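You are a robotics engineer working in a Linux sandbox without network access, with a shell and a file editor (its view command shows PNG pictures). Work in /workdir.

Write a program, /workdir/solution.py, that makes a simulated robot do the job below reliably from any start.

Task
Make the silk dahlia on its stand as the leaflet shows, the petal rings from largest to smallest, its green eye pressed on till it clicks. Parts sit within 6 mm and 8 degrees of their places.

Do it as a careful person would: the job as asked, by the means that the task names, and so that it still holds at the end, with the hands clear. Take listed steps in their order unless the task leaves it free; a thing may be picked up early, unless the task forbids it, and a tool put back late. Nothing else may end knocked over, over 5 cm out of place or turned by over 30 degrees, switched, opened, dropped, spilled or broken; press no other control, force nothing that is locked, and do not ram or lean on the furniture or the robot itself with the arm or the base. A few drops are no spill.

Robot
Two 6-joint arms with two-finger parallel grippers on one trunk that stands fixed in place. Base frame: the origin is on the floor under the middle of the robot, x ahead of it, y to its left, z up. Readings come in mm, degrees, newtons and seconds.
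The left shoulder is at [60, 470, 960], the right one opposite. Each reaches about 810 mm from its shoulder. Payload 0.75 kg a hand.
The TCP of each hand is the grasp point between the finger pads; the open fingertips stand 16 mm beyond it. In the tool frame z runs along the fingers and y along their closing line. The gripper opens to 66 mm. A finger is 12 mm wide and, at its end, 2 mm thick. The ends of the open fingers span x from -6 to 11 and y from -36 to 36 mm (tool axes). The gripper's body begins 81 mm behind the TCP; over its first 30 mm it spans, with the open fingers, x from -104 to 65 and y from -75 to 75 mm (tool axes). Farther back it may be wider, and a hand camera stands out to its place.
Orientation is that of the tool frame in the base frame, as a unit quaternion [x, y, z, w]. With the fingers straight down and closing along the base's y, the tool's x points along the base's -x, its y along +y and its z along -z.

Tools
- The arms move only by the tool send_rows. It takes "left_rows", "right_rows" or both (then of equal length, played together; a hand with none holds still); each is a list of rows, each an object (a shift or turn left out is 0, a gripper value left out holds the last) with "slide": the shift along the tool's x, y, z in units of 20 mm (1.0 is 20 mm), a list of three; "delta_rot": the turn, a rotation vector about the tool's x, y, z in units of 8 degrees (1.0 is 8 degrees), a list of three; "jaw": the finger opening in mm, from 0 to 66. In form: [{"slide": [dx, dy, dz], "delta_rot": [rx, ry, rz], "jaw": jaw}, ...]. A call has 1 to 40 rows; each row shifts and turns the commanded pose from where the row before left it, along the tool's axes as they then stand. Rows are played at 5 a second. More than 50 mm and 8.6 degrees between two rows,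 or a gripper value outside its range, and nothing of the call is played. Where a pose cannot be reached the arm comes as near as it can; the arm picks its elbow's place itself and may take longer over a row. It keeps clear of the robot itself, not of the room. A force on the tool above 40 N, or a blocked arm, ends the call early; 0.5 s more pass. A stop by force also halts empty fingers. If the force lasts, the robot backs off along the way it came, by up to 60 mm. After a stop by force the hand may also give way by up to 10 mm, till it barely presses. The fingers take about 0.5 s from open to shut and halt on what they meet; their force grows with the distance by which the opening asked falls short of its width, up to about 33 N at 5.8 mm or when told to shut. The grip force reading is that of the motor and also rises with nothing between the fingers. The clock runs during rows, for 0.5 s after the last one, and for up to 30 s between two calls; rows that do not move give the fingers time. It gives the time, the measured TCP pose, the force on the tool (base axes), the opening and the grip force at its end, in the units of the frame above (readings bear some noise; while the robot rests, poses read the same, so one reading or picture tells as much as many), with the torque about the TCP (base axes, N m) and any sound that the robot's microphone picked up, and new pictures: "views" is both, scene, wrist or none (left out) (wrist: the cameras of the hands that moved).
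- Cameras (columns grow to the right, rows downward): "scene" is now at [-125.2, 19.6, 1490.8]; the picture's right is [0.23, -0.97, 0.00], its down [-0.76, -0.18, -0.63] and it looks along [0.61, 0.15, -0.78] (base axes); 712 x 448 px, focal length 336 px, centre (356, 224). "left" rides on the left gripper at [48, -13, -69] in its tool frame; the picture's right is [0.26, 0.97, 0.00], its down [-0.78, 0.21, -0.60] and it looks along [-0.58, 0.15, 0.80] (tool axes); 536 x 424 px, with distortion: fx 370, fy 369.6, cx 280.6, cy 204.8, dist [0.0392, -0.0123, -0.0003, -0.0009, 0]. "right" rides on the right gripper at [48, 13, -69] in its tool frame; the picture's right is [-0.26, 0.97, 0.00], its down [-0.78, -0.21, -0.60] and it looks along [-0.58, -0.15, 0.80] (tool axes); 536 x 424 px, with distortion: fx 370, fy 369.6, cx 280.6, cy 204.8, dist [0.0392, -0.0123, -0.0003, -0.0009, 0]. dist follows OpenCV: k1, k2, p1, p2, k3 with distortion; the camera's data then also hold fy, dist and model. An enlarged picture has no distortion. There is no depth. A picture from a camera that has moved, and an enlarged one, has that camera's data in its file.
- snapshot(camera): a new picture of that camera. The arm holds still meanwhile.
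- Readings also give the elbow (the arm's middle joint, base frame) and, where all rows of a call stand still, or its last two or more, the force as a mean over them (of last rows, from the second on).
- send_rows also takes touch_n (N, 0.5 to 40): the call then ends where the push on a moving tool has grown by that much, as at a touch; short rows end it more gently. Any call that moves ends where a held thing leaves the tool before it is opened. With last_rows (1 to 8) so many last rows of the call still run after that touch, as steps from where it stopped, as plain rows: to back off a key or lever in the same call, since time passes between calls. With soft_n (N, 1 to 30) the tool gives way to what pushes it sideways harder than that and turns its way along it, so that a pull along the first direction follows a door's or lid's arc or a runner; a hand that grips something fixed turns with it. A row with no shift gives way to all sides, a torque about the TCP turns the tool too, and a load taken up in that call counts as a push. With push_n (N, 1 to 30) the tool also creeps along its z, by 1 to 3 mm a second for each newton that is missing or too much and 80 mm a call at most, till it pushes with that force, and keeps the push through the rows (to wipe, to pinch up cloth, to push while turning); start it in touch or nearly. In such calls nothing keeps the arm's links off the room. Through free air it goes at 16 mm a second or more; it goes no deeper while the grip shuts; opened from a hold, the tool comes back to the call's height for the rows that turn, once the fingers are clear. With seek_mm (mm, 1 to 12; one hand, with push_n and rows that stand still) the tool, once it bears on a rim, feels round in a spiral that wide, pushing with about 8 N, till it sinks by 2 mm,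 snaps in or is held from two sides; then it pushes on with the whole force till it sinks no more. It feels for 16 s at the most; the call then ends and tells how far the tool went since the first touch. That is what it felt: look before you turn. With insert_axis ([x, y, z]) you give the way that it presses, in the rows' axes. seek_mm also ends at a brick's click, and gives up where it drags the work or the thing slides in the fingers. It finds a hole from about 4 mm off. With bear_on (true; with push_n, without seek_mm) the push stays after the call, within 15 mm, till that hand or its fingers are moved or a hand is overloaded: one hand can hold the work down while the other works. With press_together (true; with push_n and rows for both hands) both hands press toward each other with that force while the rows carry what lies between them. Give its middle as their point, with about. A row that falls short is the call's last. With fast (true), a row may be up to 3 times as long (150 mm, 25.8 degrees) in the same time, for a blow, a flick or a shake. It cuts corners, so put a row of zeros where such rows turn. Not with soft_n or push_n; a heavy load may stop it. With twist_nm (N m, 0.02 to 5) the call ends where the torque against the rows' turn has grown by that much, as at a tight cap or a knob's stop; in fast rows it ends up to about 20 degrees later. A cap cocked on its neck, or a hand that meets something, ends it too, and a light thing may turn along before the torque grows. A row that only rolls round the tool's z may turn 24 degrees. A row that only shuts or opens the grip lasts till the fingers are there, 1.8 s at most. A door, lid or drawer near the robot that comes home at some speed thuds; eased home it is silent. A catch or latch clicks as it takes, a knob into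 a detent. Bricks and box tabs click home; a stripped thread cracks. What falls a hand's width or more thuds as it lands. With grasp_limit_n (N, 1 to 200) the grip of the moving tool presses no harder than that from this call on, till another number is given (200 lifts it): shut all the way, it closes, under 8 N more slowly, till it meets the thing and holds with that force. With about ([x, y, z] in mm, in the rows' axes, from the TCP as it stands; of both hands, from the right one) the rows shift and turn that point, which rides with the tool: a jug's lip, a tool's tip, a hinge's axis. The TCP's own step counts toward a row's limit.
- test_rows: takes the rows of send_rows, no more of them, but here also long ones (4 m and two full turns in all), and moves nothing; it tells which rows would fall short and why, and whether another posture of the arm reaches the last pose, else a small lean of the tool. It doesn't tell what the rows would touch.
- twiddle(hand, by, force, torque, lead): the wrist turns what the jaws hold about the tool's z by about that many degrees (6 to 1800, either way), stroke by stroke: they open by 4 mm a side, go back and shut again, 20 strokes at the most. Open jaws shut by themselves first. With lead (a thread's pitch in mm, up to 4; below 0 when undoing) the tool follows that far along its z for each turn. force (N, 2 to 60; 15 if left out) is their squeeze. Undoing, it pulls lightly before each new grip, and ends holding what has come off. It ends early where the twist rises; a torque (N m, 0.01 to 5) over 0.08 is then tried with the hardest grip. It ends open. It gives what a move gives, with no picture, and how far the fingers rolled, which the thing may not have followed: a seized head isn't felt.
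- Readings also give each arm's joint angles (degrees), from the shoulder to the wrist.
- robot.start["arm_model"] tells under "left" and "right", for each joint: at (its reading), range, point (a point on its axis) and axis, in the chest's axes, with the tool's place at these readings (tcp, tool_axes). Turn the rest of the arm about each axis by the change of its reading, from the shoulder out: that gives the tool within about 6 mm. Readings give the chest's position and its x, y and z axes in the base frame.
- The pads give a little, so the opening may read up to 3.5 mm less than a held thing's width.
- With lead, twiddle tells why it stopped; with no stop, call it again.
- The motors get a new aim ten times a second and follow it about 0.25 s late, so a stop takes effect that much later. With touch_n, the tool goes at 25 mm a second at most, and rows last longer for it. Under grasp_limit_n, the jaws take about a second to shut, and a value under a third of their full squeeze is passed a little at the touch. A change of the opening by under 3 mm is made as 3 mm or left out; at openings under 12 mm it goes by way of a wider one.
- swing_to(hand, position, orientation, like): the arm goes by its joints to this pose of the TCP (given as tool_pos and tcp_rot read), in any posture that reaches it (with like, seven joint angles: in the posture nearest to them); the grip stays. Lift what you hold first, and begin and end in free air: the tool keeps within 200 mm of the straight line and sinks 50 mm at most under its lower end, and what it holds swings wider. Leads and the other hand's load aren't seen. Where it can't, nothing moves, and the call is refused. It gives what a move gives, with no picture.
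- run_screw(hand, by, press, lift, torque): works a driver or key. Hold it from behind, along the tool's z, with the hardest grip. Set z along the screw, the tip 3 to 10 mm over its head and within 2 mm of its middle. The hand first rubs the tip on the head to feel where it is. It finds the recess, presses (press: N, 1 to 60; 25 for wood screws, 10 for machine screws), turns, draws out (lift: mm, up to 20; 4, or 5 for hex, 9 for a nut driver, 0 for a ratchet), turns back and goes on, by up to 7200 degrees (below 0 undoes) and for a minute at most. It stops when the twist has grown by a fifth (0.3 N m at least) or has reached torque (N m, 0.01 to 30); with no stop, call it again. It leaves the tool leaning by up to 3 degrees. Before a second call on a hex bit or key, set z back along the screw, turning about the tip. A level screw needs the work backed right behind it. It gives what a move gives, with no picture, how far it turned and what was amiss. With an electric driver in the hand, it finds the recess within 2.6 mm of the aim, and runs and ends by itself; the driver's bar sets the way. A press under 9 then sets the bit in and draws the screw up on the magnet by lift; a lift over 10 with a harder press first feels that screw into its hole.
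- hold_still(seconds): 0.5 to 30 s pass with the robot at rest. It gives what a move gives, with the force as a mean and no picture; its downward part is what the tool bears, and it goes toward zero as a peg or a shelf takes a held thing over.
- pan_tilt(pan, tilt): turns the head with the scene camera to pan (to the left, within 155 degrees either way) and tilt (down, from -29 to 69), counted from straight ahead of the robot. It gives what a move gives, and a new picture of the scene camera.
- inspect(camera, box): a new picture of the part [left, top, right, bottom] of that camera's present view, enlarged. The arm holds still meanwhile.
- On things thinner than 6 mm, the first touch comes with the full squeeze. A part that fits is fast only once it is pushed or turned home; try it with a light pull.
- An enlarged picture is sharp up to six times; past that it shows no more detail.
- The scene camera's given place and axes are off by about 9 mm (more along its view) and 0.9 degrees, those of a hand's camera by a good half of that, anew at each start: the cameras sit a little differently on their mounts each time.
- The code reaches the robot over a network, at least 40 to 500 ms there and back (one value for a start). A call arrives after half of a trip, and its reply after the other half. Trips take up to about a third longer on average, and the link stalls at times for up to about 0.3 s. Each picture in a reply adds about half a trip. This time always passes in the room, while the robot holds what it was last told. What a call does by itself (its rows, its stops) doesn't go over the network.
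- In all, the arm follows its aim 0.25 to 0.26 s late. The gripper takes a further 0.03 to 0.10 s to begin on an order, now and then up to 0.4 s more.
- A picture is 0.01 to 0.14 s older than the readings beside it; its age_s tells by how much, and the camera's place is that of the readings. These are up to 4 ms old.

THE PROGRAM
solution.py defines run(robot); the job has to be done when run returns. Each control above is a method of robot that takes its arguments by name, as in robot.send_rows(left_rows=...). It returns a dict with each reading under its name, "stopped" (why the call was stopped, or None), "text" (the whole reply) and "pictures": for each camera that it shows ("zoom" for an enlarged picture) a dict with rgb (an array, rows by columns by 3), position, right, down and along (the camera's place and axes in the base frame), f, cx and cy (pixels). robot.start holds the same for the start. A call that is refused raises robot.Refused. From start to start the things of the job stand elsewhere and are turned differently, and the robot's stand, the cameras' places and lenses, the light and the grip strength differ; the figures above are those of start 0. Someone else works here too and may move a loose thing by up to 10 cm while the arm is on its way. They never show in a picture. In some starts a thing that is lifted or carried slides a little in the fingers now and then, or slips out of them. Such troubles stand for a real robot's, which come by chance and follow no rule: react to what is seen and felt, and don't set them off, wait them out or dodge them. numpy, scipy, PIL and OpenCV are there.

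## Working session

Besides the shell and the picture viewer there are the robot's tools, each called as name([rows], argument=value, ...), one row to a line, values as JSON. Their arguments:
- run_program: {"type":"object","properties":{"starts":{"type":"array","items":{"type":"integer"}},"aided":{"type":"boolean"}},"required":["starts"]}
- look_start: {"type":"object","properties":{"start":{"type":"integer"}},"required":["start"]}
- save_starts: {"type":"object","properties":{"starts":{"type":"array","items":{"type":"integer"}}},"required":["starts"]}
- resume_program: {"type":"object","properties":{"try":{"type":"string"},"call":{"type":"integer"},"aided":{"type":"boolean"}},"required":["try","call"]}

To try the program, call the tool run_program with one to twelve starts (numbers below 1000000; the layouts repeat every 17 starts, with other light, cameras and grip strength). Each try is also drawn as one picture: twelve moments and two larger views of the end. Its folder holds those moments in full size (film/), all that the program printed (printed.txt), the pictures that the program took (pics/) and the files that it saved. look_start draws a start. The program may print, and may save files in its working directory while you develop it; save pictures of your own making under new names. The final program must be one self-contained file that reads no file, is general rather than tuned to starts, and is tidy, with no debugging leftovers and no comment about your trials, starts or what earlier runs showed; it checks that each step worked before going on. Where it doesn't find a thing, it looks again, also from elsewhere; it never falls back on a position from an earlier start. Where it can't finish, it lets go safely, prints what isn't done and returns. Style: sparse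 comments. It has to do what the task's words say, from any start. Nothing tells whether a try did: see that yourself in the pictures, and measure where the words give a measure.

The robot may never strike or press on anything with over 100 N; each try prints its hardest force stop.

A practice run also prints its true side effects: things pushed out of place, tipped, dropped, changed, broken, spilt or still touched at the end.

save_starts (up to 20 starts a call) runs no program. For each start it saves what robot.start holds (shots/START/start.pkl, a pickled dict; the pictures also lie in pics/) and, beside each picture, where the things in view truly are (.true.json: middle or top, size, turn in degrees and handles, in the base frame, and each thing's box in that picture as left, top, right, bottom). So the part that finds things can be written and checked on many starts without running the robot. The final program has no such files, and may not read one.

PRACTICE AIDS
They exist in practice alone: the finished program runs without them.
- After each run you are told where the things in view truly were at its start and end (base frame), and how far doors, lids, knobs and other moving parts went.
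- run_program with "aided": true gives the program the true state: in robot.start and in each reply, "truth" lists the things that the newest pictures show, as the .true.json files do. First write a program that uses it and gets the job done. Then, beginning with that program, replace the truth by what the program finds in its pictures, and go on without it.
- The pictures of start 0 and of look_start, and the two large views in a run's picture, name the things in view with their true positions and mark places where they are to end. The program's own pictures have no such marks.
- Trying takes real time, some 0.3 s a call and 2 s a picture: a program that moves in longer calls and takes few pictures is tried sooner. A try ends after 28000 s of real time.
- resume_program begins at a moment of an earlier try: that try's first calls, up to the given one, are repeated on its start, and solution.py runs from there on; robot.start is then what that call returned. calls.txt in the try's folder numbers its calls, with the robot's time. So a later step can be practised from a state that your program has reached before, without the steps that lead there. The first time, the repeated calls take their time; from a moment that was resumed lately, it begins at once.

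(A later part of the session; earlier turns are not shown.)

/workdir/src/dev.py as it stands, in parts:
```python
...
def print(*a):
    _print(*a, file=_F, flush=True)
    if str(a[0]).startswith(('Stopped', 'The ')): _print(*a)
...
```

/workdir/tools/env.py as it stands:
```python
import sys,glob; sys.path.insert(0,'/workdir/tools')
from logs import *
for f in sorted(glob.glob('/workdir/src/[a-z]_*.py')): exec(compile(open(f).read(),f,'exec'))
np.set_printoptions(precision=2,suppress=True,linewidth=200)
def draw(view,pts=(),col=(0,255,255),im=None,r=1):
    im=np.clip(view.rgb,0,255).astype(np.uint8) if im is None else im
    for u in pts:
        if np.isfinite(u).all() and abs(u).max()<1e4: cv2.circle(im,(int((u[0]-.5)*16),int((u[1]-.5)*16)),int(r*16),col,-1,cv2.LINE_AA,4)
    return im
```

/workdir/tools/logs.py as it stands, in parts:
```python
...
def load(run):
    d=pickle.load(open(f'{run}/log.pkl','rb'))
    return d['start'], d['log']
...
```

```bash
cd /workdir && cat src/e_hand.py src/f_table.py src/dev.py
```

```text
def finger_corners(width, side):
    """One finger, from the middle of the fingertips: its end, and a section 18 mm farther back."""
    y = width / 2 + 0.05
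    corners = [(5, y, 0), (-5, y, 0), (-5, y + 1.6, 0), (5, y + 1.6, 0),
               (7.9, y + 2.05, -18), (-11.9, y + 2.05, -18), (-11.9, y + 10.85, -18), (7.9, y + 10.85, -18)]
    return np.array(corners) * [1, side, 1]


class Hand(Arm):
    """An arm with its camera."""

    def __init__(self, robot, hand):
        super().__init__(robot, hand)
        first = View(robot.start["pictures"][hand])
        self.lens = first.f, first.middle, first.size
        self.mount = np.array([47.8, -12.64 * self.side, -69.45]), Rotation.from_matrix(first.axes @ self.R).as_matrix()
        self.bias = first.eye - self.p - self.R @ self.mount[0]
        self.tip = np.array([3.3, 0.0, 17.5])
        self.load = self.held = self.view = None
        self.forget()

    def forget(self):
        self.seat, self.sightings = self.mount, []
        self.correct(np.zeros(6))

    def release(self, jaw):
        self.unload()
        self.load = None
        self.grip(jaw)

    def parking(self):
        """Out of the way; with a load farther from the shoulder."""
        return PARK + [0, 25, -25, 0, 0, 0] if self.load else PARK

    def before_camera(self, distance):
        """A point that the camera sees just above the fingertips."""
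        return self.seat[0] + unit(self.tip - self.seat[0] + [8, 0, 0]) * distance

    def load_balls(self):
        if self.load is None:
            return OPEN_FINGERS
        top, axis = self.held
        if self.load.name == "stem":
            return np.array([[*(top - axis * depth), 7] for depth in range(0, 179, 22)])
        end = top - axis * self.load.length
        return np.c_[np.vstack([circle(end, axis, self.load.size / 2 * k, 12) for k in (0.05, 0.5, 1)]), np.full(36, 3)]

    def camera(self):
        return Camera(self.p + self.R @ self.seat[0], self.seat[1] @ self.R.T, *self.lens)

    def look(self, points, border=0.0):
        box = self.camera().box(points, border)
        view = View(self.robot.inspect(camera=self.hand, box=box)["pictures"]["zoom"])
        R = Rotation.from_matrix(view.axes.T @ self.mount[1]).as_matrix()
        view.bias = view.eye - R @ self.mount[0] - self.told[0]
        self.locate(view.eye - R @ self.mount[0], R)
        camera = self.camera()
        view.eye, view.axes, self.view = camera.eye, camera.axes, view
        return view

    def fit_errors(self, seen):
        """Add a sighting of a resting point and fit the joints' offsets and the camera's seat; gives its place and scatter."""
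        self.sightings.append((self.motors, self.view.axes @ (seen - self.view.eye)))
        motors, point = (np.array(column) for column in zip(*self.sightings))
        spread = np.array([0.01, 0.5, 0.5, 3, 2, 3, 4, 4, 5, 0.6, 0.6, 0.6, 1])
        ray, far = unit(point), norm(point) / 150

        def places(x):
            p, R = self.fk(motors + x[:6])
            axes = R @ (self.mount[1] @ turn(x[9:12])).T
            seen = p + R @ (self.mount[0] + x[6:9]) + np.einsum("nij,nj->ni", axes, point * (1 + x[12] / 100 * far[:, None]))
            return seen, axes

        def errors(x):
            seen, axes = places(x)
            miss = np.einsum("nji,nj->ni", axes, seen - x[13:])
            return np.r_[across(miss, ray).ravel() / 0.2, np.sum(miss * ray, 1) / (0.5 * far ** 2), x[:13] / spread]

        x = np.r_[np.zeros(13), places(np.zeros(13))[0][0]]
        x = least_squares(errors, least_squares(errors, x).x, loss="soft_l1").x
        self.seat = self.mount[0] + x[6:9], self.mount[1] @ turn(x[9:12])
        self.correct(x[:6])
        return x[13:], 0.2 * np.sort(norm(errors(x)[:3 * len(point)].reshape(-1, 3)))[-2:][0]

    def find_fingertips(self):
        def finger_lines(view, tip, axis):
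            return np.vstack([hull_lines(view, finger_corners(view.jaw, side) + tip, 4, 0.7) for side in (-1, 1)])

        views = []
        for jaw in (60, 16):
            self.send([], jaw, rest=4)
            ends = np.vstack([finger_corners(jaw, side)[:4] for side in (-1, 1)]) + self.tip
            view = self.look(self.p + ends @ self.R.T, 10)
            view.eye, view.axes, view.jaw = self.seat[0], self.seat[1], self.width
            views.append(view)
        self.grip(60)
        tip, _, share = fit_shape(views, finger_lines, self.tip, UP, (20, 12, 6, 3, 2), (3, 0.01))
        print('tip', self.hand, tip, share)
        if share > 0.4 and norm(tip - self.tip) < 5:
            self.tip = tip


def viewing_poses(hand, target, posts, count):
    """Unlike postures from which the hand's camera sees the target."""
    rng = np.random.default_rng(0)
    R = np.array([leaning(UP, heading(rng.uniform(0, 360)), rng.uniform(0, 50)) for _ in range(1500)])
    R = turn(rng.normal(0, 6, (len(R), 3))) @ R
    ray = unit(unit(hand.tip - hand.seat[0]) + rng.uniform(-0.1, 0.1, (len(R), 3)) + [0.12, 0, 0.08])
    p = target - np.einsum("nij,nj->ni", R, hand.seat[0] + ray * rng.uniform(135, 210, (len(R), 1)))
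    q, cost = rate_poses(hand, p, R, posts, OPEN_FINGERS)
    q = q[(cost < 2.5) & (np.einsum("nj,nj->n", R[:, 2], ray) < -0.78)]
    weighted = q * [3, 2, 1.5, 1.5, 1.5, 0.5]
    chosen = [np.argmin(norm(weighted - np.median(weighted, 0)))]
    while len(chosen) < count:
        chosen.append(np.argmax(norm(weighted[:, None] - weighted[chosen]).min(1)))
    order = [chosen.pop(0)]
    while chosen:
        order.append(chosen.pop(np.argmin(norm(q[chosen] - q[order[-1]]))))
    return q[order]


def finger_cloud(width):
    """Points along both fingers, from the middle of the fingertips."""
    corners = np.array([finger_corners(width, side) for side in (-1, 1)])
    return np.linspace(corners[:, :4], corners[:, :4] + 2.5 * (corners[:, 4:] - corners[:, :4]), 7).reshape(-1, 3)


class Head:
    """The scene camera."""

    def __init__(self, robot):
        self.robot = robot
        self.whole = View(robot.pan_tilt(pan=0, tilt=50)["pictures"]["scene"])
        self.fix = np.eye(3)

    def camera(self):
        return Camera(self.whole.eye, self.whole.axes @ self.fix.T, self.whole.f, self.whole.middle, self.whole.size)

    def zoom(self, box):
        view = View(self.robot.inspect(camera="scene", box=[float(edge) for edge in box])["pictures"]["zoom"])
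        view.axes = view.axes @ self.fix.T
        return view

    def tiles(self):
        """Enlarged pictures that cover the table."""
        pixels = self.camera().project(np.array([(x, y, TABLE) for x in AREA[0] for y in AREA[1]]))
        low, high = np.maximum(pixels.min(0), 0), np.minimum(pixels.max(0), self.whole.size)
        half = self.whole.size / 8
        spots = [np.linspace(a + h, b - h, int(np.ceil((b - a) / (1.95 * h)))) for a, b, h in zip(low, high, half)]
        return [self.zoom([x - half[0], y - half[1], x + half[0], y + half[1]]) for x in spots[0] for y in spots[1]]

    def correct(self, seen, true):
        self.fix = turn_onto(seen - self.whole.eye, true - self.whole.eye) @ self.fix


PINE = np.array([170, 142, 106])
LEAFLET = ((-205, 0), (205, 0)), ((-200, 95), (200, 95)), ((-210, 0), (-210, 130)), ((210, 0), (210, 130))


def blurred(image, width):
    return cv2.GaussianBlur(image.astype(np.float32), (0, 0), width, borderType=cv2.BORDER_REPLICATE)


def room(mask):
    """The distance from each pixel to the nearest one outside the mask."""
    return cv2.distanceTransform(mask.astype(np.uint8), cv2.DIST_L2, 5)


def peaks(score, least, apart):
    """Pixels of the score's peaks, the highest first."""
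    rows, columns = np.nonzero((score > least) & (score == ndimage.maximum_filter(score, apart)))
    found = []
    for k in np.argsort(-score[rows, columns])[:200]:
        if all(norm(pixel - [columns[k], rows[k]]) > apart / 2 for pixel in found):
            found.append(np.array([columns[k], rows[k]], float))
    return found


def match(image, shape, reach, turns, step=2):
    """How much more of the image lies inside shape(u, v) than round it, and at which turn most so."""
    small = cv2.resize(image.astype(np.float32), None, fx=1 / step, fy=1 / step, interpolation=cv2.INTER_AREA)
    y, x = np.mgrid[-reach // step:reach // step + 1, -reach // step:reach // step + 1] * step
    scores = []
    for c, s, _ in heading(turns):
        inside, outside = shape(x * c + y * s, y * c - x * s)
        scores.append(cv2.filter2D(small, -1, np.float32(inside / inside.sum() - outside / outside.sum())))
    size = image.shape[::-1]
    return cv2.resize(np.max(scores, 0), size), cv2.resize(np.float32(turns)[np.argmax(scores, 0)], size, interpolation=cv2.INTER_NEAREST)


def collar_shape(u, v):
    leaves = np.hypot((np.abs(u) - 34) / 27, v / 15)
    return (leaves < 0.9) | (np.hypot(u, v) < 6), (leaves > 1.2) & (leaves < 1.5) & (np.abs(u) > 10)


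def rod_shape(u, v):
    return (np.abs(u) < 88) & (np.abs(v) < 2.5), (np.abs(u) < 88) & (np.abs(np.abs(v) - 11) < 3)


class Table(View):
    """Pictures from one place, joined to a view straight down with a pixel to the millimetre of the table."""

    def __init__(self, views):
        eye, corner = views[0].eye, np.array(AREA)[::-1, 0]
        Camera.__init__(self, eye, [[0, 1, 0], [1, 0, 0], -UP], eye[2] - TABLE, eye[1::-1] - corner, np.ptp(AREA, 1)[::-1])
        self.pixels = np.dstack(np.indices(self.size[::-1])[::-1]) + 0.5
        self.points = self.place(self.pixels, TABLE)
        total, weights = 0.0, 1e-6
        for view in views:
            pixels = view.project(self.points)
            weight = np.clip(np.minimum(pixels, view.size - pixels).min(-1), 0, 20) * (view.depth(self.points) > 0)
            total, weights = total + view.colours(pixels) * weight[..., None], weights + weight
        self.open = weights > 2
        rgb = total / weights[..., None]
        self.rgb = blurred(rgb * PINE / np.median(rgb[self.open], 0), 0.7)
        hue, self.saturation, self.value = cv2.split(cv2.cvtColor(self.rgb / 255, cv2.COLOR_RGB2HSV))
        self.hue = (hue + 90) % 360 - 90

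    def place(self, pixels, z):
        return self.on_plane(pixels, UP * z)

    def coloured(self, low, high, saturation):
        return self.open & (self.hue > low) & (self.hue < high) & (self.saturation > saturation)

    def outline(self, points):
        mask = np.zeros(self.open.shape, np.uint8)
        return cv2.fillConvexPoly(mask, cv2.convexHull(self.project(points).astype(np.int32)), 1) > 0

    def covered(self, posts):
        """What lies in or behind these posts."""
        mask = np.zeros(self.open.shape, bool)
        for x, y, radius, top in posts:
            mask |= self.outline(np.vstack([circle([x, y, z], UP, radius) for z in (TABLE, min(top, self.eye[2] - 60))]))
        return mask

    def top(self):
        """What lies behind the table's front edge."""
        wood = blurred(self.coloured(20, 55, 0.2) & (self.value > 0.36), 4) > 0.8
        right, left = np.median(wood.argmax(0).reshape(2, -1), 1)
        return self.pixels[..., 1] > right + (left - right) * (2 * self.pixels[..., 0] / self.size[0] - 0.5) + 12

    def leaflet(self):
        """Posts along the leaflet, which leans back by 30 degrees; found by its outline and the line over its last pictures."""
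        field, best = edge_field(self, 0.25), (0.1, [])
        feet = np.stack(np.meshgrid(np.arange(590, 850, 4), np.arange(-240, 241, 4), TABLE), -1).reshape(-1, 1, 3)
        for back, size in itertools.product(heading(np.arange(-18, 19, 2)), (0.97, 1, 1.03)):
            sheet, scores = np.array([np.cross(UP, back), back / 2 + UP * 0.866]) * size, []
            for line in LEAFLET:
                pixels = self.project(feet + np.linspace(*line, 24) @ sheet)
                dx, dy = unit(pixels[:, -1] - pixels[:, 0]).T
                found = cv2.remap(field, np.float32(pixels / 4 - 0.5), None, cv2.INTER_LINEAR).mean(1)
                scores.append(np.maximum(found[:, 0] * (dy * dy - dx * dx) - found[:, 1] * 2 * dx * dy, 0.03))
            score = np.exp(np.log(scores).mean(0))
            if score.max() > best[0]:
                best = score.max(), feet[np.argmax(score)] + back * 58 + sheet[0] * np.arange(-180, 181, 20)[:, None]
        return [(x, y, 66, 1005) for x, y, _ in best[1]]

    def stand(self, guess, spread):
        """The middle of the stand's top."""
        def is_grey(view, top, axis):
            columns, rows = np.clip(view.project(circle(top, axis, 42)), 0, view.size - 1).astype(int).T
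            return np.percentile(self.saturation[rows, columns], 20) < 0.2

        top, _, share = find_shape(self, guess, [UP], rim_lines, 2, spread, is_grey, 0.1, 20)
        return self.place(self.project(top), STAND_TOP) if share > 0.3 else None

    def rods(self):
        """What is green, and what of that is thin."""
        green = self.coloured(52, 150, 0.25)
        return green, green & (room(room(green) < 5) > 7)

    def standing_stem(self):
        """The stem's tip."""
        green, thin = self.rods()
        heights = np.arange(-KNOB - 10, 11, 2)
        tips = self.place(self.pixels[thin][::2], BOARD + STEM_LENGTH)
        pixels = np.moveaxis(self.project(tips[:, None] + UP * heights[:, None]) - 0.5, -1, 0)[::-1]
        green, thin = (ndimage.map_coordinates(np.float32(room(~mask) < 3), pixels, order=0) for mask in (green, thin))
        score = (green @ (heights < 0) + thin @ np.where((heights > -KNOB) & (heights < 0), 1, -2)) / len(heights) / 2
        return tips[np.argmax(score)] if score.max(initial=0) > 0.5 else None

    def lying_stem(self):
        """The stem's middle."""
        found = peaks(match(self.rods()[1], rod_shape, 90, np.arange(0, 180, 2.0))[0], 0.35, 100)
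        return self.place(found[0], BOARD) if found else None

    def greens(self, collars, posts):
        """Pixels that may be leaf collars, and those that may be the calyx."""
        green, found = self.coloured(76, 150, 0.25) & ~self.covered(posts), []
        green = room(room(green) < 4) <= 4
        for _ in range(collars):
            score, turns = match(green, collar_shape, 80, np.arange(0, 180, 10.0))
            for pixel in peaks(score, 0.55, 60)[:1]:
                c, s, _ = heading(turns[int(pixel[1]), int(pixel[0])])
                offsets = self.pixels - pixel
                green &= np.hypot((offsets @ [c, s] / 68) ** 2, (offsets @ [-s, c] / 25) ** 2) > 1
                found.append(pixel)
        rest = peaks(blurred(green, 12), 0.07, 45)
        return found + rest[::-1], rest

    def pinks(self):
        """The middle, width and thickest place of each pink patch; patches that touch are parted at their neck."""
        pink = ndimage.binary_fill_holes(self.coloured(-60, 10, 0.2))
        depth, labels = blurred(room(pink), 4), ndimage.label(pink)[0]
        seeds = np.array(peaks(depth, 7, 51)).reshape(-1, 2)
        cells = tuple(seeds.astype(int).T[::-1])
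        found = []
        for k, label in enumerate(labels[cells]):
            pixels = self.pixels[labels == label]
            pixels = pixels[np.argmin(norm(pixels[:, None] - seeds) - depth[cells] + 1e4 * (labels[cells] != label), 1) == k]
            if len(pixels) > 300:
                points = self.place(cv2.convexHull(np.float32(pixels))[:, 0], BOARD + 18)
                points = across(points, unit(points.mean(0) - self.eye))
                found.append((pixels.mean(0), norm(points[:, None] - points).max(), seeds[k]))
        return found

    def creams(self, posts):
        """The cream ring hardly differs from the table but by the edges of its petals."""
        plain = self.open & (self.hue > 12) & (self.hue < 55) & (self.saturation < 0.62) & ~self.covered(posts)
        light = np.log(self.value + 0.05)
        gy, gx = np.gradient(light - blurred(light, 2.5))
        strength = np.hypot(gx, gy) + 1e-6
        weight = np.clip(strength / 0.012 - 0.6, 0, 1) * (room(plain) > 7) * (self.value > 0.9 * blurred(self.value, 14))
        xx, xy, yy = (blurred(weight * a * b / strength ** 2, 11) for a, b in ((gx, gx), (gx, gy), (gy, gy)))
        score = xx + yy - np.hypot(xx - yy, 2 * xy)
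        return peaks(score, 0.14, 50)[:3]

    def find(self, parts, posts):
        """Places at which each part may lie, the likeliest first; the posts are things that could pass for one."""
        collars, calyxes = self.greens(sum(part.colour == "leaf" for part in parts), posts)
        pixels = {"leaf": collars, "green": calyxes, "cream": self.creams(posts),
                  "yellow": peaks(blurred(self.coloured(30, 52, 0.68), 8), 0.15, 40),
                  "lime": peaks(blurred(room(self.coloured(52, 78, 0.5)) > 2.5, 5), 0.15, 30)}
        found = {part: pixels.get(part.colour, []) for part in parts}
        rings, pinks = [part for part in parts if part.colour == "pink"], self.pinks()
        misfit = np.array([[width - 0.965 * ring.size for _, width, _ in pinks] for ring in rings]).reshape(len(rings), len(pinks))
        refused = [[sum(norm(self.project(place) - pixel) < 25 for place in ring.too_small) for pixel, _, _ in pinks] for ring in rings]
        cost = np.minimum(misfit ** 2, 200 + np.abs(misfit)) + 500 * np.reshape(refused, misfit.shape)
        for ring, pink in zip(*linear_sum_assignment(cost)):
            if misfit[ring, pink] > -30:
                middle, _, thickest = pinks[pink]
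                found[rings[ring]] = [middle if misfit[ring, pink] < 10 else thickest]
        return {part: [np.r_[self.place(pixel, BOARD + (part.length + part.rim) * 0.6)[:2], BOARD + part.length] for pixel in found[part]]
                for part in parts}

    def free_spots(self, hands, radius, things, posts):
        """Bare places on the table, first those well within these hands' reach and with room to work."""
        light = blurred(self.rgb[..., 1], 5)
        bare = (self.coloured(30, 64, 0.08) | self.open & (light > 0.95 * light.max())) & ~self.covered(things)
        bare &= (np.abs(self.rgb[..., 1] - light) < 0.15 * light) & (light > 0.75 * ndimage.grey_closing(light, (1, 331)))
        gap = room(np.pad(blurred(bare, 1.5) > 0.5, 1))[1:-1, 1:-1] - radius
        reach = np.max([np.abs(norm(self.points[..., :2] - hand.shoulder[:2]) - 470) for hand in hands], 0)
        cost = np.maximum(35 - gap, 0) * 10 + reach + 10 * np.maximum(reach - 190, 0)
        room_round = np.minimum(gap_to(self.points, posts), self.points[..., 1] - AREA[1][0] - 20)
        cost += 200 * (self.points[..., 0] < 340) + np.maximum(140 - room_round, 0)
        return self.points[::25, ::25].reshape(-1, 3)[np.argsort(cost[::25, ::25].ravel())[:150]]


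import pickle as _pickle, traceback as _tb, time as _time
class Spy:
    def __init__(s, robot):
        s._r = robot; s.start = robot.start; s.Refused = robot.Refused; s.log = []; s.tag = None; s.n = 0; s.truth = {}
        s.t = 0
    def __getattr__(s, name):
        f = getattr(s._r, name)
        def call(**k):
            s.n += 1
            r = f(**k)
            e = {a: b for a, b in r.items() if a not in ('pictures', 'arm_model')}
            e['pictures'] = {c: {**{a: b for a, b in p.items() if a != 'rgb'}, 'png': cv2.imencode('.jpg', p['rgb'][..., ::-1], [cv2.IMWRITE_JPEG_QUALITY, 96, cv2.IMWRITE_JPEG_SAMPLING_FACTOR, cv2.IMWRITE_JPEG_SAMPLING_FACTOR_444])[1]} for c, p in (r.get('pictures') or {}).items()}
            s.t = r.get('t', s.t)
            if r.get('heard'): print('  [%d] HEARD' % s.n, r['heard'])
            if r.get('stopped'): print('  [%d] STOP' % s.n, r['stopped'])
            s.log.append(dict(n=s.n, call=name, args=k, tag=s.tag, r=e))
            return r
        return call
    def save(s):
        _pickle.dump(dict(start=s.start, log=s.log), open('log.pkl', 'wb'))
np.set_printoptions(precision=2, suppress=True, linewidth=200)
_F = open('notes.txt', 'w')
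_print = print
def print(*a):
    _print(*a, file=_F, flush=True)
    if str(a[0]).startswith(('Stopped', 'The ')): _print(*a)
def note(*a): print('  [%d]' % SPY.n, *a)
_run = run
def run(robot):
    global SPY
    SPY = Spy(robot)
    try:
        _run(SPY)
    except Exception:
        print(_tb.format_exc()); _print(_tb.format_exc()[-300:])
    SPY.save()
    print('END calls', SPY.n, 'cpu', round(_time.process_time()))
_fs = find_shape
def find_shape(view, guess, axes, shape, *a, **k):
    out = _fs(view, guess, axes, shape, *a, **k)
    if 'SPY' in globals() and shape.__name__ != 'eye_lines':
        SPY.log[-1].setdefault('shape', []).append((shape.__name__, view.eye, view.axes, guess, axes, [x for x in a if not callable(x)], out))
    return out
_fb = find_bore
def find_bore(view, *a):
    out = _fb(view, *a)
    if 'SPY' in globals(): SPY.log[-1].setdefault('bore', []).append((view.eye, view.axes, a, out))
    return out
_run2 = run
def run(robot):
    import resource
    _run2(robot)
    print('rss', resource.getrusage(resource.RUSAGE_SELF).ru_maxrss // 1024)
```

```bash
cd /workdir && ls runs | tail -20 && cat test4.py && cat tools/logs.py tools/env.py 2>/dev/null; ls tools
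```

```text
050_start111
050_start113
050_start114
050_start115
050_start116
050_start117
051_start110
051_start118
051_start119
051_start120
051_start121
051_start122
051_start123
051_start124
052_start122
052_start124
053_start120
054_start120
055_start120
056_start120
bores.py
chk_bores.py
chk_survey.py
deep.py
drops.py
ends.py
env.py
fake.py
forces.py
grips.py
jumps.py
kin.py
logs.py
mont.py
p.sh
plot.py
show.py
stub.py
sub.py
surveys.py
t.sh
test2.py
test3.py
test4.py
tips.py
tr.pycat: test4.py: No such file or directory
```

```bash
cd /workdir && cat src/c_view.py src/d_find.py
```

```text
class Camera:
    """A pinhole camera."""

    def __init__(self, eye, axes, f, middle, size):
        self.eye, self.axes, self.f = np.array(eye, float), np.array(axes, float), f
        self.middle, self.size = np.array(middle), np.array(size)

    def depth(self, points):
        return (points - self.eye) @ self.axes[2]

    def scale(self, point):
        """Pixels a millimetre."""
        return self.f / self.depth(point)

    def project(self, points):
        local = (np.asarray(points) - self.eye) @ self.axes.T
        return self.middle + self.f * local[..., :2] / local[..., 2:]

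    def ray(self, pixels):
        local = (np.asarray(pixels) - self.middle) / self.f
        return local @ self.axes[:2] + self.axes[2]

    def on_plane(self, pixels, point, normal=UP):
        ray = self.ray(pixels)
        return self.eye + ray * ((point - self.eye) @ normal / (ray @ normal))[..., None]

    def shows(self, pixels):
        return ((pixels > 1) & (pixels < self.size - 1)).all(-1)

    def box(self, points, border=0.0):
        """The box round these points, for an enlarged picture."""
        points = np.atleast_2d(points)
        pixels, border = self.project(points), border * self.scale(points.mean(0))
        low, high = pixels.min(0) - border, pixels.max(0) + border
        half = np.clip(((high - low) / self.size).max(), 1 / 6, 1) * self.size / 2
        middle = np.clip((low + high) / 2, half, self.size - half)
        return np.r_[middle - half, middle + half].tolist()


class View(Camera):
    """A picture with its camera."""

    def __init__(self, pic):
        rgb = pic["rgb"]
        super().__init__(pic["position"], [pic["right"], pic["down"], pic["along"]], pic["f"],
                         [pic["cx"], pic["cy"]], rgb.shape[1::-1])
        self.rgb = cv2.GaussianBlur(rgb.astype(np.float32), (0, 0), 0.8)

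    def colours(self, pixels):
        grid = (pixels - 0.5).astype(np.float32).reshape(len(pixels), -1, 2)
        found = cv2.remap(self.rgb, grid, None, cv2.INTER_LINEAR, borderMode=cv2.BORDER_REPLICATE)
        return found.reshape(pixels.shape[:-1] + (3,))

    def edges(self, pixels, normals, reach):
        """Offset and strength of the sharpest colour step along each normal."""
        steps = np.arange(-reach - 1, reach + 1.01, 0.5)
        strip = self.colours(pixels[:, None] + normals[:, None] * steps[:, None])
        slope = norm(strip[:, 4:] - strip[:, :-4]) / 2
        peak = np.clip(slope.argmax(1), 1, slope.shape[1] - 2)
        a, b, c = (slope[np.arange(len(peak)), peak + k] for k in (-1, 0, 1))
        offset = steps[peak + 2] + 0.25 * np.clip((a - c) / np.minimum(a - 2 * b + c, -1e-6), -2, 2)
        return offset, b * ((b >= a) & (b >= c) & self.shows(pixels))


def circle(centre, axis, radius, count=48):
    u, v = cross_axes(axis)
    a = np.arange(count)[:, None] * 2 * np.pi / count
    return centre + radius * (u * np.cos(a) + v * np.sin(a))


def line_outline(view, lines):
    a, b = view.project(lines[:, 0]), view.project(lines[:, 1])
    return (a + b) / 2, unit(b - a)[:, ::-1] * [1, -1]


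def circle_lines(centre, axis, radius, count=48):
    points = circle(centre, axis, radius, count)
    return np.stack([points, np.roll(points, -1, 0)], 1)


def hull_lines(view, corners, closed, step):
    """A convex shape's outline in short pieces, without the edges between corners from `closed` on."""
    pixels = view.project(corners)
    hull = cv2.convexHull(pixels.astype(np.float32), returnPoints=False).ravel()
    lines = []
    for a, b in zip(hull, np.roll(hull, -1)):
        if min(a, b) < closed:
            count = int(norm(pixels[a] - pixels[b]) / view.scale(corners[a]) / step) + 1
            points = np.linspace(corners[a], corners[b], count + 1)
            lines += zip(points[:-1], points[1:])
    return np.array(lines)


def turned_lines(view, top, axis, profile, step, open_end=False):
    """The outline of a convex turned shape, given as (radius, depth below its top)."""
    corners = np.vstack([circle(top - axis * depth, axis, radius) for radius, depth in profile])
    return hull_lines(view, corners, len(corners) - 48 * open_end, step)


def fit_shape(views, shape, top, axis, reaches, doubt=(10, 5)):
    """Shift and tilt shape(view, top, axis) onto the edges; also gives the share of it that lies on one.

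    The doubt about the given pose is in mm and degrees."""
    first = top, axis
    for reach in reaches:
        marks = []
        for view in views:
            lines = shape(view, top, axis)
            pixels, normals = line_outline(view, lines)
            offset, strength = view.edges(pixels, normals, reach)
            good = strength > 1.0
            marks.append((view, lines.mean(1)[good] - top, (pixels + normals * offset[:, None])[good], normals[good], len(good)))
        sides = np.array(cross_axes(axis))

        def misses(x):
            R = turn(x[3:] @ sides)
            return np.concatenate([np.sum((view.project(top + x[:3] + points @ R.T) - pixels) * normals, 1)
                                   for view, points, pixels, normals, _ in marks])

        def errors(x):
            miss = misses(x) / max(0.6, reach / 6)
            return np.r_[np.sign(miss) * np.sqrt(np.log1p(miss ** 2)), (top + x[:3] - first[0]) / doubt[0],
                         np.degrees(turn(x[3:] @ sides) @ axis - first[1]) / doubt[1]]

        x = least_squares(errors, np.zeros(5), max_nfev=15, xtol=1e-4, ftol=1e-4).x
        share = np.sum(np.abs(misses(x)) < 1.3) / sum(mark[4] for mark in marks)
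        top, axis = top + x[:3], turn(x[3:] @ sides) @ axis
    return top, axis, share


RAYS = 192
STEM_LENGTH, KNOB, TIP_HEIGHT = 178.0, 122.0, 143.5  # the knob counts down from the tip, the tip up from the stand
STEM_TIP = ((1, 0), (2.46, 3.5), (2.46, 8))
PROFILES = {"yellow": ((10.9, -4.9), (14.9, -2.8), (14.9, -1.6), (8.7, 8.8)),
            "green": ((1, 0), (2.5, 3.5), (6.4, KNOB), (6.4, KNOB + 11), (2.5, STEM_LENGTH))}
EYE_PROFILE = ((3, 0.3), (6.2, 1.4), (8, 3.7), (8, 13.4), (7.4, 14))


def edge_field(view, scale):
    """Edge directions as doubled angles, with strong edges counting no more than clear ones."""
    small = cv2.resize(view.rgb, None, fx=scale, fy=scale, interpolation=cv2.INTER_AREA)
    small = cv2.GaussianBlur(np.log(small + 25), (0, 0), 0.6)
    gx, gy = (cv2.Sobel(small, cv2.CV_32F, *d) / 8 for d in ((1, 0), (0, 1)))
    field = np.dstack([(gx * gx - gy * gy).sum(2), (2 * gx * gy).sum(2)])
    return field / (norm(field)[..., None] + 0.03 ** 2)


def candidates(view, guess, axes, shape, detail, spread, sizes=(0.92, 1, 1.08), count=5):
    """Places and axes near the guess at which a shape fits the edges best; detail is in mm."""
    scale = min(1.0, 1 / view.scale(guess) / detail)
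    field = edge_field(view, scale)
    middle = view.project(guess)
    best, which, tried = np.full(field.shape[:2], -9, np.float32), np.zeros(field.shape[:2], int), []
    for axis in axes:
        pixels, normals = line_outline(view, shape(view, guess, axis))
        doubled = np.stack([normals[:, 0] ** 2 - normals[:, 1] ** 2, 2 * normals[:, 0] * normals[:, 1]], 1)
        for size in sizes:
            cells = np.round((pixels - middle)[:, ::-1] * scale * size).astype(int)
            half = np.abs(cells).max()
            kernel = np.zeros((2 * half + 1, 2 * half + 1, 2), np.float32)
            np.add.at(kernel, tuple(cells.T + half), doubled / len(cells))
            score = sum(cv2.filter2D(field[..., k], -1, kernel[..., k], borderType=cv2.BORDER_CONSTANT) for k in (0, 1))
            which[score > best] = len(tried)
            best = np.maximum(best, score)
            tried.append((axis, size))
    rows, columns = np.nonzero((best == ndimage.maximum_filter(best, 7)) & (best > 0.12))
    pixels = (np.stack([columns, rows], 1) + 0.5) / scale
    near = np.nonzero(norm(pixels - middle) < spread * view.scale(guess))[0]
    found = []
    for i in near[np.argsort(-best[rows[near], columns[near]])][:count]:
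        axis, size = tried[which[rows[i], columns[i]]]
        found.append((view.eye + view.ray(pixels[i]) * view.depth(guess) / size, axis))
    return found


def axes_round(axis, most):
    """Directions that cover a cone about the axis."""
    u, v = cross_axes(axis)
    found = [axis]
    for tilt in np.arange(14, most + 1, 14):
        for a in np.linspace(0, 2 * np.pi, int(tilt / 2.4), endpoint=False):
            found.append(turn((u * np.cos(a) + v * np.sin(a)) * tilt) @ axis)
    return found


def circle_poses(view, pixels, radius):
    """The two (centre, axis) of a circle of this radius that is seen through these pixels."""
    ahead = unit(view.ray(pixels.mean(0)))
    frame = np.array([*cross_axes(ahead), ahead])
    local = view.ray(pixels) @ frame.T
    x, y = (local[:, :2] / local[:, 2:]).T
    a, b, c, d, e = np.linalg.lstsq(np.stack([x * x, 2 * x * y, y * y, 2 * x, 2 * y], 1), np.ones(len(x)), rcond=None)[0]
    (low, mid, high), vectors = np.linalg.eigh([[a, b, d], [b, c, e], [d, e, -1]])
    if not low < 0 < mid:
        return []
    along, aside = vectors[:, 0] * np.sign(vectors[2, 0]) @ frame, vectors[:, 2] @ frame
    s, c = np.sqrt((high - mid) / (high - low)), np.sqrt((mid - low) / (high - low))
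    return [(view.eye + radius * (k * low * s * aside + high * c * along) / np.sqrt(-low * high), -k * s * aside - c * along)
            for k in (-1, 1)]


def first_edges(view, centre, axis, start, end):
    """Going from one radius of a plain face to another, the radius at which its colour first changes, all round."""
    radii = np.linspace(start, end, int(abs(end - start) * view.scale(centre) * 2) + 8)
    strip = view.colours(view.project(centre + circle(0, axis, 1, RAYS)[:, None] * radii[:, None]))
    slope = norm(np.gradient(ndimage.gaussian_filter(strip, (1.5, 1.5, 0), mode=("wrap", "nearest", "nearest")), axis=1))
    most, grain = slope.max(1, keepdims=True), np.median(slope[:, :len(radii) // 4])
    ridge = (slope == ndimage.maximum_filter1d(slope, 9, 1)) & (slope > np.clip(3 * grain + 0.12, 0.03 * most, 0.7 * most))
    peak = ridge[:, 1:-1].argmax(1) + 1
    a, b, c = (slope[np.arange(RAYS), peak + k] for k in (-1, 0, 1))
    found = start + (peak + 0.5 * (a - c) / np.minimum(a - 2 * b + c, -1e-9)) * (radii[1] - start)
    return np.where(ridge[:, 1:-1].any(1), found, 0)


def rounded(radii, width):
    """The radii of the ellipse that most of these lie on."""
    a = np.arange(RAYS) * 2 * np.pi / RAYS
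    waves = np.stack([np.ones(RAYS), np.cos(a), np.sin(a), np.cos(2 * a), np.sin(2 * a)], 1)
    spacings = np.array([[0, 2, 4, 6, 8], [0, 1.25, 2.5, 3.75, 5], [0, 1, 2, 5, 6.5], [0, 1.5, 3.3, 4.8, 7.3]]) * RAYS / 10
    picks = (np.arange(RAYS)[:, None, None] + spacings.astype(int)).reshape(-1, 5) % RAYS
    fits = np.linalg.solve(waves[picks], radii[picks][..., None])[..., 0] @ waves.T
    fit = fits[np.argmax(np.sum((radii > 0) / (1 + ((fits - radii) / width) ** 2), 1))]
    for _ in range(4):
        weight = 1 / (1 + ((fit - radii) / width) ** 2)
        fit = waves @ np.linalg.lstsq(waves * weight[:, None], radii * weight, rcond=None)[0]
    return fit


def fit_bore(view, centre, axis, bore, face):
    """Both poses of a bore's rim in a flat, plain face, and a mark up to 1."""
    for _ in range(3):
        pixel = 1 / view.scale(centre)
        found = first_edges(view, centre, axis, bore + 1.9, bore - 1.3)
        radii = rounded(found, 0.7 * pixel)
        rim = view.project(centre + circle(0, axis, 1, RAYS) * radii[:, None])
        poses = circle_poses(view, rim, bore) if np.abs(radii - bore).max() < 2.2 else []
        if not poses:
            return [(centre, axis)] * 2, 0.0
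        poses.sort(key=lambda pose: -pose[1] @ axis)
        centre, axis = poses[0]
    outer = first_edges(view, centre, axis, (bore + face) / 2, face + 1.2)
    return poses, np.mean(np.abs(found - radii) < pixel) * min(1, 0.4 + np.mean(np.abs(outer - face) < 0.3 + pixel))


def find_bore(view, guess, axis, bore, face, spread, tilt, posts=()):
    def shape(view, top, axis):
        return np.vstack([circle_lines(top, axis, radius, 96) for radius in (bore, face)])

    best = [(guess, axis)] * 2, 0.0
    found = candidates(view, guess, axes_round(axis, tilt), shape, bore / 5, spread)
    for centre, start in [*found, (guess, axis), *((centre, axis) for centre, _ in found)]:
        poses, mark = fit_bore(view, centre, start, bore, face)
        if mark > best[1] and 0.8 < view.depth(poses[0][0]) / view.depth(guess) < 1.25 and gap_to(poses[0][0], posts) > 0:
            best = sorted(poses, key=lambda pose: -pose[1] @ axis), mark
        if best[1] > 0.85:
            break
    return best


def find_shape(view, guess, axes, shape, detail, spread, fits=None, tilt=3, count=8):
    """The best fit of a shape near the guess, as (top, axis, share); `fits` can turn a fit down."""
    best = guess, axes[0], 0.0
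    for top, axis in candidates(view, guess, axes, shape, detail, spread, (0.96, 1, 1.04), count):
        reach = max(4, int(1.5 * detail * view.scale(guess)))
        found = fit_shape([view], shape, top, axis, (reach, max(2, reach // 2), 2), (0.02 * view.depth(guess), tilt))
        if found[2] > best[2] and (fits is None or fits(view, *found[:2])):
            best = found
        if best[2] > 0.85:
            break
    return best


def tip_lines(view, top, axis):
    return np.vstack([circle_lines(top, axis, 1, 48), turned_lines(view, top, axis, STEM_TIP, 0.35, True)])


def hole_lines(view, top, axis):
    return np.vstack([circle_lines(top, axis, 4.5), circle_lines(top - 2 * axis, axis, 3.0, 32)])


def rim_lines(view, top, axis):
    return circle_lines(top, axis, 50, 96)


def eye_lines(view, middle, axis):
    return turned_lines(view, middle + 7 * axis, axis, EYE_PROFILE, 1)


def find_eye(view, middle, axes, spread, tilt):
    """Fit the eye's outline to the patch of its own hue."""
    hue, saturation, _ = cv2.split(cv2.cvtColor(view.rgb / 255, cv2.COLOR_RGB2HSV))
    rows, columns = np.indices(hue.shape)
    near = norm(np.dstack([columns, rows]) - view.project(middle)) < (spread + 4) * view.scale(middle)
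    lime = near & (np.abs(hue - 74) < 17) & (saturation > 0.4)
    if not lime.any():
        return middle, axes[0], 0.0
    patch = copy.copy(view)
    likeness = np.clip(1.6 - np.abs(hue - np.median(hue[lime])) / 11, 0, 1) * np.clip((saturation - 0.15) / 0.2, 0, 1)
    patch.rgb = np.dstack([120 * cv2.GaussianBlur(likeness, (0, 0), 1)] * 3)
    best = middle, axes[0], 0.0
    for axis in axes:
        found = find_shape(patch, middle, [axis], eye_lines, 0.8, spread, tilt=tilt, count=2)
        if found[2] > best[2] + 0.03:
            best = found
    return best


def is_green(view, top, axis):
    red, green, blue = np.median(view.colours(view.project(circle(top, axis, 0.6, 16))), 0)
    return green > 0.97 * red and 0.36 * green < blue < 0.9 * green


FEATURES = {"stem's tip": (tip_lines, 0.14, 0.66, is_green),
            "stand's hole": (hole_lines, 0.6, 0.42, None)}


def greenness(colours):
    red, green, blue = np.moveaxis(colours, -1, 0)
    return (green - np.maximum(red, blue)) / (red + green + blue + 10)


def find_rod(view, guess):
    """How far the stem lies to the side of the guess, and that side's direction."""
    side, offsets = unit(np.cross(UP, guess - view.eye)), np.arange(-30, 30, 0.1)
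    green = greenness(view.colours(view.project(guess + side * offsets[:, None] + UP * np.arange(-10, 11)[:, None, None])).mean(0))
    labels, count = ndimage.label(green > 0.6 * np.percentile(green, 30) + 0.4 * green.max())
    runs = [offsets[labels == label] for label in range(1, count + 1)]
    middles = [run.mean() for run in runs if 3.5 < np.ptp(run) < 15]
    if not middles or green.max() < 0.03:
        raise Trouble("the stem's foot is not to be seen")
    return min(middles, key=abs), side


def find_leaves(view, top, axis):
    """The direction of a collar's leaves."""
    ways = circle(0, axis, 1, 360)
    green = greenness(view.colours(view.project(top - axis * 14 + ways[:, None] * np.arange(22, 50, 2)[:, None]))) > 0.02
    return ways[np.argmax(ndimage.gaussian_filter1d(green.mean(1).reshape(2, -1).sum(0), 15, mode="wrap"))]


def petal_span(view, top, axis):
    """The width of a pink ring, about nine tenths of its size."""
    radii = np.arange(15, 85)
    pixels = view.project(top + circle(0, axis, 1, 96)[:, None] * radii[:, None])
    red, green, blue = np.moveaxis(view.colours(pixels), -1, 0)
    pink = (red + blue - 2 * green) / (red + green + blue + 10)
    ends = np.argmax(pink < 0.6 * np.percentile(pink[:, 5], 25), 1)
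    seen = view.shows(pixels[np.arange(96), ends]) & (ends > 0)
    return 2 * np.median(radii[ends[seen]]) if seen.any() else 2 * radii[-1]


def outline_planes(view, colour, guess):
    """Planes through the camera that touch the patch of this colour nearest the guess, as outward normal and offset."""
    hue, saturation, _ = cv2.split(cv2.cvtColor(view.rgb / 255, cv2.COLOR_RGB2HSV))
    low, high, least = {"yellow": (28, 58, 0.74), "green": (56, 150, 0.25)}[colour]
    mask = ndimage.binary_opening((hue > low) & (hue < high) & (saturation > least))
    labels = ndimage.label(ndimage.binary_dilation(mask, iterations=4))[0] * mask
    rows, columns = np.nonzero(mask & (np.bincount(labels.ravel())[labels] > 100 * view.scale(guess) ** 2))
    if not len(rows):
        return np.zeros((0, 4))
    pixels = np.stack([columns, rows], 1).astype(np.float32) + 0.5
    nearest = np.argmin(norm(pixels - view.project(guess)))
    hull = cv2.convexHull(pixels[labels[rows, columns] == labels[rows[nearest], columns[nearest]]])[:, 0]
    normals = unit(np.cross(view.ray(np.roll(hull, -1, 0)), view.ray(hull)))
    return np.c_[normals, normals @ view.eye][view.shows(hull) & np.roll(view.shows(hull), -1)]


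def fit_outline(planes, profile, guess):
    """The top and axis of a turned shape that touches the planes, and how far off them it is."""
    def misses(x):
        along = planes[:, :3] @ unit(x[3:])
        reach = np.max([radius * np.sqrt(1 - along ** 2) - depth * along for radius, depth in profile], 0)
        return np.r_[planes[:, :3] @ x[:3] + reach - planes[:, 3], norm(x[3:]) - 1, (x[:3] - guess) / 300]

    fits = [least_squares(misses, np.r_[guess + axis * profile[-1][1] / 2, axis], loss="soft_l1", f_scale=0.5)
            for axis in (UP, -UP, *circle(0, UP, 1, 6))]
    best = min(fits, key=lambda fit: fit.cost)
    return best.x[:3], unit(best.x[3:]), np.median(np.abs(best.fun))


def likely_axis(seen, sight, before, noise, square):
    """A tilt hardly shows from straight ahead: weigh what is seen against what was known. Pads hold a cylinder square."""
    lean, side = np.radians(np.meshgrid(lean_of(before) + np.arange(-60, 60.1, 0.5), np.arange(-40, 40.1, 0.5)))
    axes = np.stack([np.sin(lean) * np.cos(side), np.sin(side), -np.cos(lean) * np.cos(side)], -1).reshape(-1, 3)
    flat = across(np.vstack([seen, axes]), sight)
    squash = (flat[:, :, None] * flat[:, None]).reshape(-1, 9) / 2
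    cost = (norm(squash[1:] - squash[0]) / noise) ** 2 + 3 * np.log1p((angle(axes, before) / 2.5) ** 2)
    return axes[np.argmin(cost + 4 * square * np.log1p((axes[:, 1] / 0.025) ** 2))]


def crossing(rays):
    """The point nearest to rays given as (start, direction), and its greatest distance from one."""
    blocks = [np.eye(3) - np.outer(unit(way), unit(way)) for _, way in rays]
    point = np.linalg.solve(sum(blocks), sum(block @ start for block, (start, _) in zip(blocks, rays)))
    return point, max(norm(block @ (point - start)) for block, (start, _) in zip(blocks, rays))
```

```bash
cd /workdir && cat tools/test4.py tools/logs.py tools/env.py; cat tools/t.sh; python3 - <<'E'
import pickle, numpy as np
np.set_printoptions(precision=1, suppress=True, linewidth=200)
L=pickle.load(open('runs/051_start120/log.pkl','rb'))['log']
for e in L[230:238]:
    r=e['r']
    print(e['n'], e['call'], len(e['args'].get('left_rows',e['args'].get('right_rows',[]))), r.get('right_joint angles'), r.get('right_tool_pos'), r.get('stopped'))
    if e['n'] in (235,236): print(r['text'][:700])
E
```

```text
def _work(self):
    for hand in self.hands: hand.swing(PARK)
    self.head = Head(self.robot); self.survey()
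    # elbow past straight
    hand = self.hands[1]
    q = np.array([20, 35, 21, 0, 100, 0.]); hand.swing(q)
    p, R = hand.fk(q)
    try:
        hand.read(self.robot.swing_to(hand='right', position=p.tolist(), orientation=Rotation.from_matrix(R).as_quat().tolist(), like=[20, 44, 0, 2, 0, 109, 0]))
        note('flipped', hand.reply['right_joint angles'], hand.p, hand.overstretched); hand.aim = hand.q
        hand.grip(None); note('back', hand.reply['right_joint angles'], hand.p, hand.overstretched)
    except self.robot.Refused as e: note('refused', e)
    hand.swing(PARK)
    for hand in self.hands: self.attempt(self.calibrate, hand)
    self.attempt(self.align)
    self.tip = self.stand + UP * TIP_HEIGHT
    for part in self.parts[2:7]:
        hand = self.need(part)
        for jaw, depth in ((22, 8), (18, 8), (18, 6.3)):
            part.jaw, part.depth, part.tried = jaw, depth + 2 * (part.length > 10), []
            print('==', part.name, jaw, depth)
            try:
                top, axis = self.locate(hand, part)
                way = self.grasp(hand, part, top, axis)
                hand.move(hand.p + UP * 25, step=8, rest=2); self.in_hand(hand); self.well_held(hand)
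                hand.lower(top, hand.held[0], [15, 8, 4, 1, 0])
                hand.release(22); part.place = top
            except Trouble as e:
                note('TROUBLE', e); hand.release(22); part.place = top
            self.back_off(hand)
Job.work = _work
import pickle, cv2, glob, numpy as np
def load(run):
    d=pickle.load(open(f'{run}/log.pkl','rb'))
    return d['start'], d['log']
def pic(e,cam=None):
    ps=e['r']['pictures']; p=dict(ps[cam] if cam else next(iter(ps.values())))
    p['rgb']=np.ascontiguousarray(cv2.imdecode(p['png'],1)[...,::-1]); return p
def last(start='*'): return sorted(glob.glob(f'runs/*_start{start}'))[-1]
def sheet(ims,cols=4,W=380,out='/tmp/m.png',labels=None):
    ims=[cv2.resize(m,(W,int(m.shape[0]*W/m.shape[1])),interpolation=cv2.INTER_AREA) for m in ims]
    H=max(m.shape[0] for m in ims); rows=(len(ims)+cols-1)//cols
    o=np.zeros((rows*H,cols*W,3),np.uint8)
    for i,m in enumerate(ims):
        if m.ndim==2: m=np.dstack([m]*3)
        o[(i//cols)*H:(i//cols)*H+m.shape[0],(i%cols)*W:(i%cols+1)*W]=m
        if labels: cv2.putText(o,str(labels[i]),((i%cols)*W+2,(i//cols)*H+12),0,.42,(0,255,255),1,cv2.LINE_AA)
    cv2.imwrite(out,o[...,::-1])
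def plot(panels,out='/tmp/m.png',W=1400,H=300):
    ims=[]
    for x,Y,name in panels:
        im=np.full((H,W,3),255,np.uint8); x=np.array(x,float); Y=np.array(Y,float).reshape(len(x),-1); lo,hi=Y.min(),Y.max()
        X=(40+(x-x.min())/np.ptp(x)*(W-50)).astype(int)
        for v in np.linspace(lo,hi,7):
            y=int(H-10-(v-lo)/(hi-lo)*(H-20)); cv2.line(im,(40,y),(W,y),(220,220,220)); cv2.putText(im,'%.1f'%v,(0,y+4),0,.4,(0,0,0))
        for k in range(0,len(x),max(1,len(x)//14)): cv2.putText(im,'%g'%x[k],(X[k],H-2),0,.4,(0,0,0))
        for k,c in zip(range(Y.shape[1]),[(0,0,255),(0,160,0),(255,0,0),(0,160,220),(200,0,200),(0,0,0)]):
            P=np.c_[X,(H-10-(Y[:,k]-lo)/(hi-lo)*(H-20)).astype(int)]
            cv2.polylines(im,[P],False,c,1,cv2.LINE_AA)
            for p in P: cv2.circle(im,tuple(map(int,p)),2,c,-1)
        cv2.putText(im,name,(60,14),0,.5,(0,0,0)); ims.append(im)
    cv2.imwrite(out,np.vstack(ims))
import sys,glob; sys.path.insert(0,'/workdir/tools')
from logs import *
for f in sorted(glob.glob('/workdir/src/[a-z]_*.py')): exec(compile(open(f).read(),f,'exec'))
np.set_printoptions(precision=2,suppress=True,linewidth=200)
def draw(view,pts=(),col=(0,255,255),im=None,r=1):
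    im=np.clip(view.rgb,0,255).astype(np.uint8) if im is None else im
    for u in pts:
        if np.isfinite(u).all() and abs(u).max()<1e4: cv2.circle(im,(int((u[0]-.5)*16),int((u[1]-.5)*16)),int(r*16),col,-1,cv2.LINE_AA,4)
    return im
#!/bin/bash
# t.sh RUNPREFIX: only the unusual lines
for d in /workdir/runs/$1*; do echo "#### $d"; grep -E "^==|TROUBLE|MISS|STOP|HEARD|SURVEY (ste.* None|[^s].*)$|sight.*share 0.[0-5]|set down|pressed|END|in hand.*(moved ([4-9]|[1-9][0-9])|turned ([6-9]|[1-9][0-9])|mark 0\.[0-3])|NOTE" $d/notes.txt | grep -v -E "SURVEY .*\] \[|SURVEY stem None None|HEARD snap" | awk '/^==/{h=$0;next}{if(h){print h;h=""};print}' | cut -c1-${2:-130}; done
231 send_rows 9 [44.1, 43.2, 0.0, 40.7, 23.3, 94.1, 94.1] [402.1, -29.1, 986.4] None
232 send_rows 11 [30.2, 53.6, 0.0, 53.6, 55.0, 86.6, 73.5] [445.5, -56.7, 888.5] None
233 inspect 0 None None None
234 inspect 0 None None None
235 send_rows 40 [66.2, 64.3, 0.0, 1.3, -41.1, 114.9, -97.0] [390.3, -15.4, 1001.2] None
t: 413.1
left_tool_pos: [262.6, 473.3, 1089.7]
left_tcp_rot: [-0.011, 0.996, -0.002, 0.085]
left_contact_force: [-0.5, -0.1, -1.0]
left_wrist_torque: [0.0, -0.01, 0.0]
left_gripper_width: 60.2
left_grasp_force: 0.2
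left_joint angles: [-1.3, -35.8, 0.0, 116.5, 0.3, 89.5, 0.0]
left_elbow: [-67.0, 467.0, 1238.1]
right_tool_pos: [390.3, -15.4, 1001.2]
right_tcp_rot: [0.905, -0.282, 0.306, 0.088]
right_contact_force: [0.1, -0.5, 0.9]
right_wrist_torque: [-0.06, 0.0, -0.06]
right_gripper_width: 60.2
right_grasp_force: 0.1
right_joint angles: [66.2, 64.3, 0.0, 1.3, -41.1, 114.9, -97.0]
right_elbow: [179.1, -199.0, 1036.1]
right joints allow a turn about the tool's z of: [250.0, -90.0]
chest positio
236 send_rows 1 [66.2, 64.3, 0.0, 1.3, -41.1, 114.9, -97.0] [390.3, -15.3, 1001.0] None
t: 413.9
left_tool_pos: [262.6, 473.3, 1089.7]
left_tcp_rot: [-0.011, 0.996, -0.002, 0.085]
left_contact_force: [-0.7, -0.5, -0.4]
left_mean force: [0.22, -0.2, -0.27]
left_wrist_torque: [-0.02, 0.05, 0.02]
left_gripper_width: 60.2
left_grasp_force: 0.0
left_joint angles: [-1.3, -35.8, 0.0, 116.5, 0.3, 89.5, 0.0]
left_elbow: [-67.0, 467.0, 1238.1]
right_tool_pos: [390.3, -15.3, 1001.0]
right_tcp_rot: [0.905, -0.282, 0.306, 0.088]
right_contact_force: [-0.7, 0.3, 1.4]
right_mean force: [0.12, -0.04, 1.24]
right_wrist_torque: [-0.07, 0.03, -0.1]
right_gripper_width: 60.2
right_grasp_force: 0.0
right_joint angles: [66.2, 64.3, 0.0, 1.3, -41.1, 114.9, -97.0]
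right_elbow: [179.1, -199.0, 1036.1]

237 inspect 0 None None None
238 send_rows 15 [30.0, 70.9, 0.0, 2.1, -21.2, 111.7, -97.5] [586.9, -242.6, 902.4] None
```

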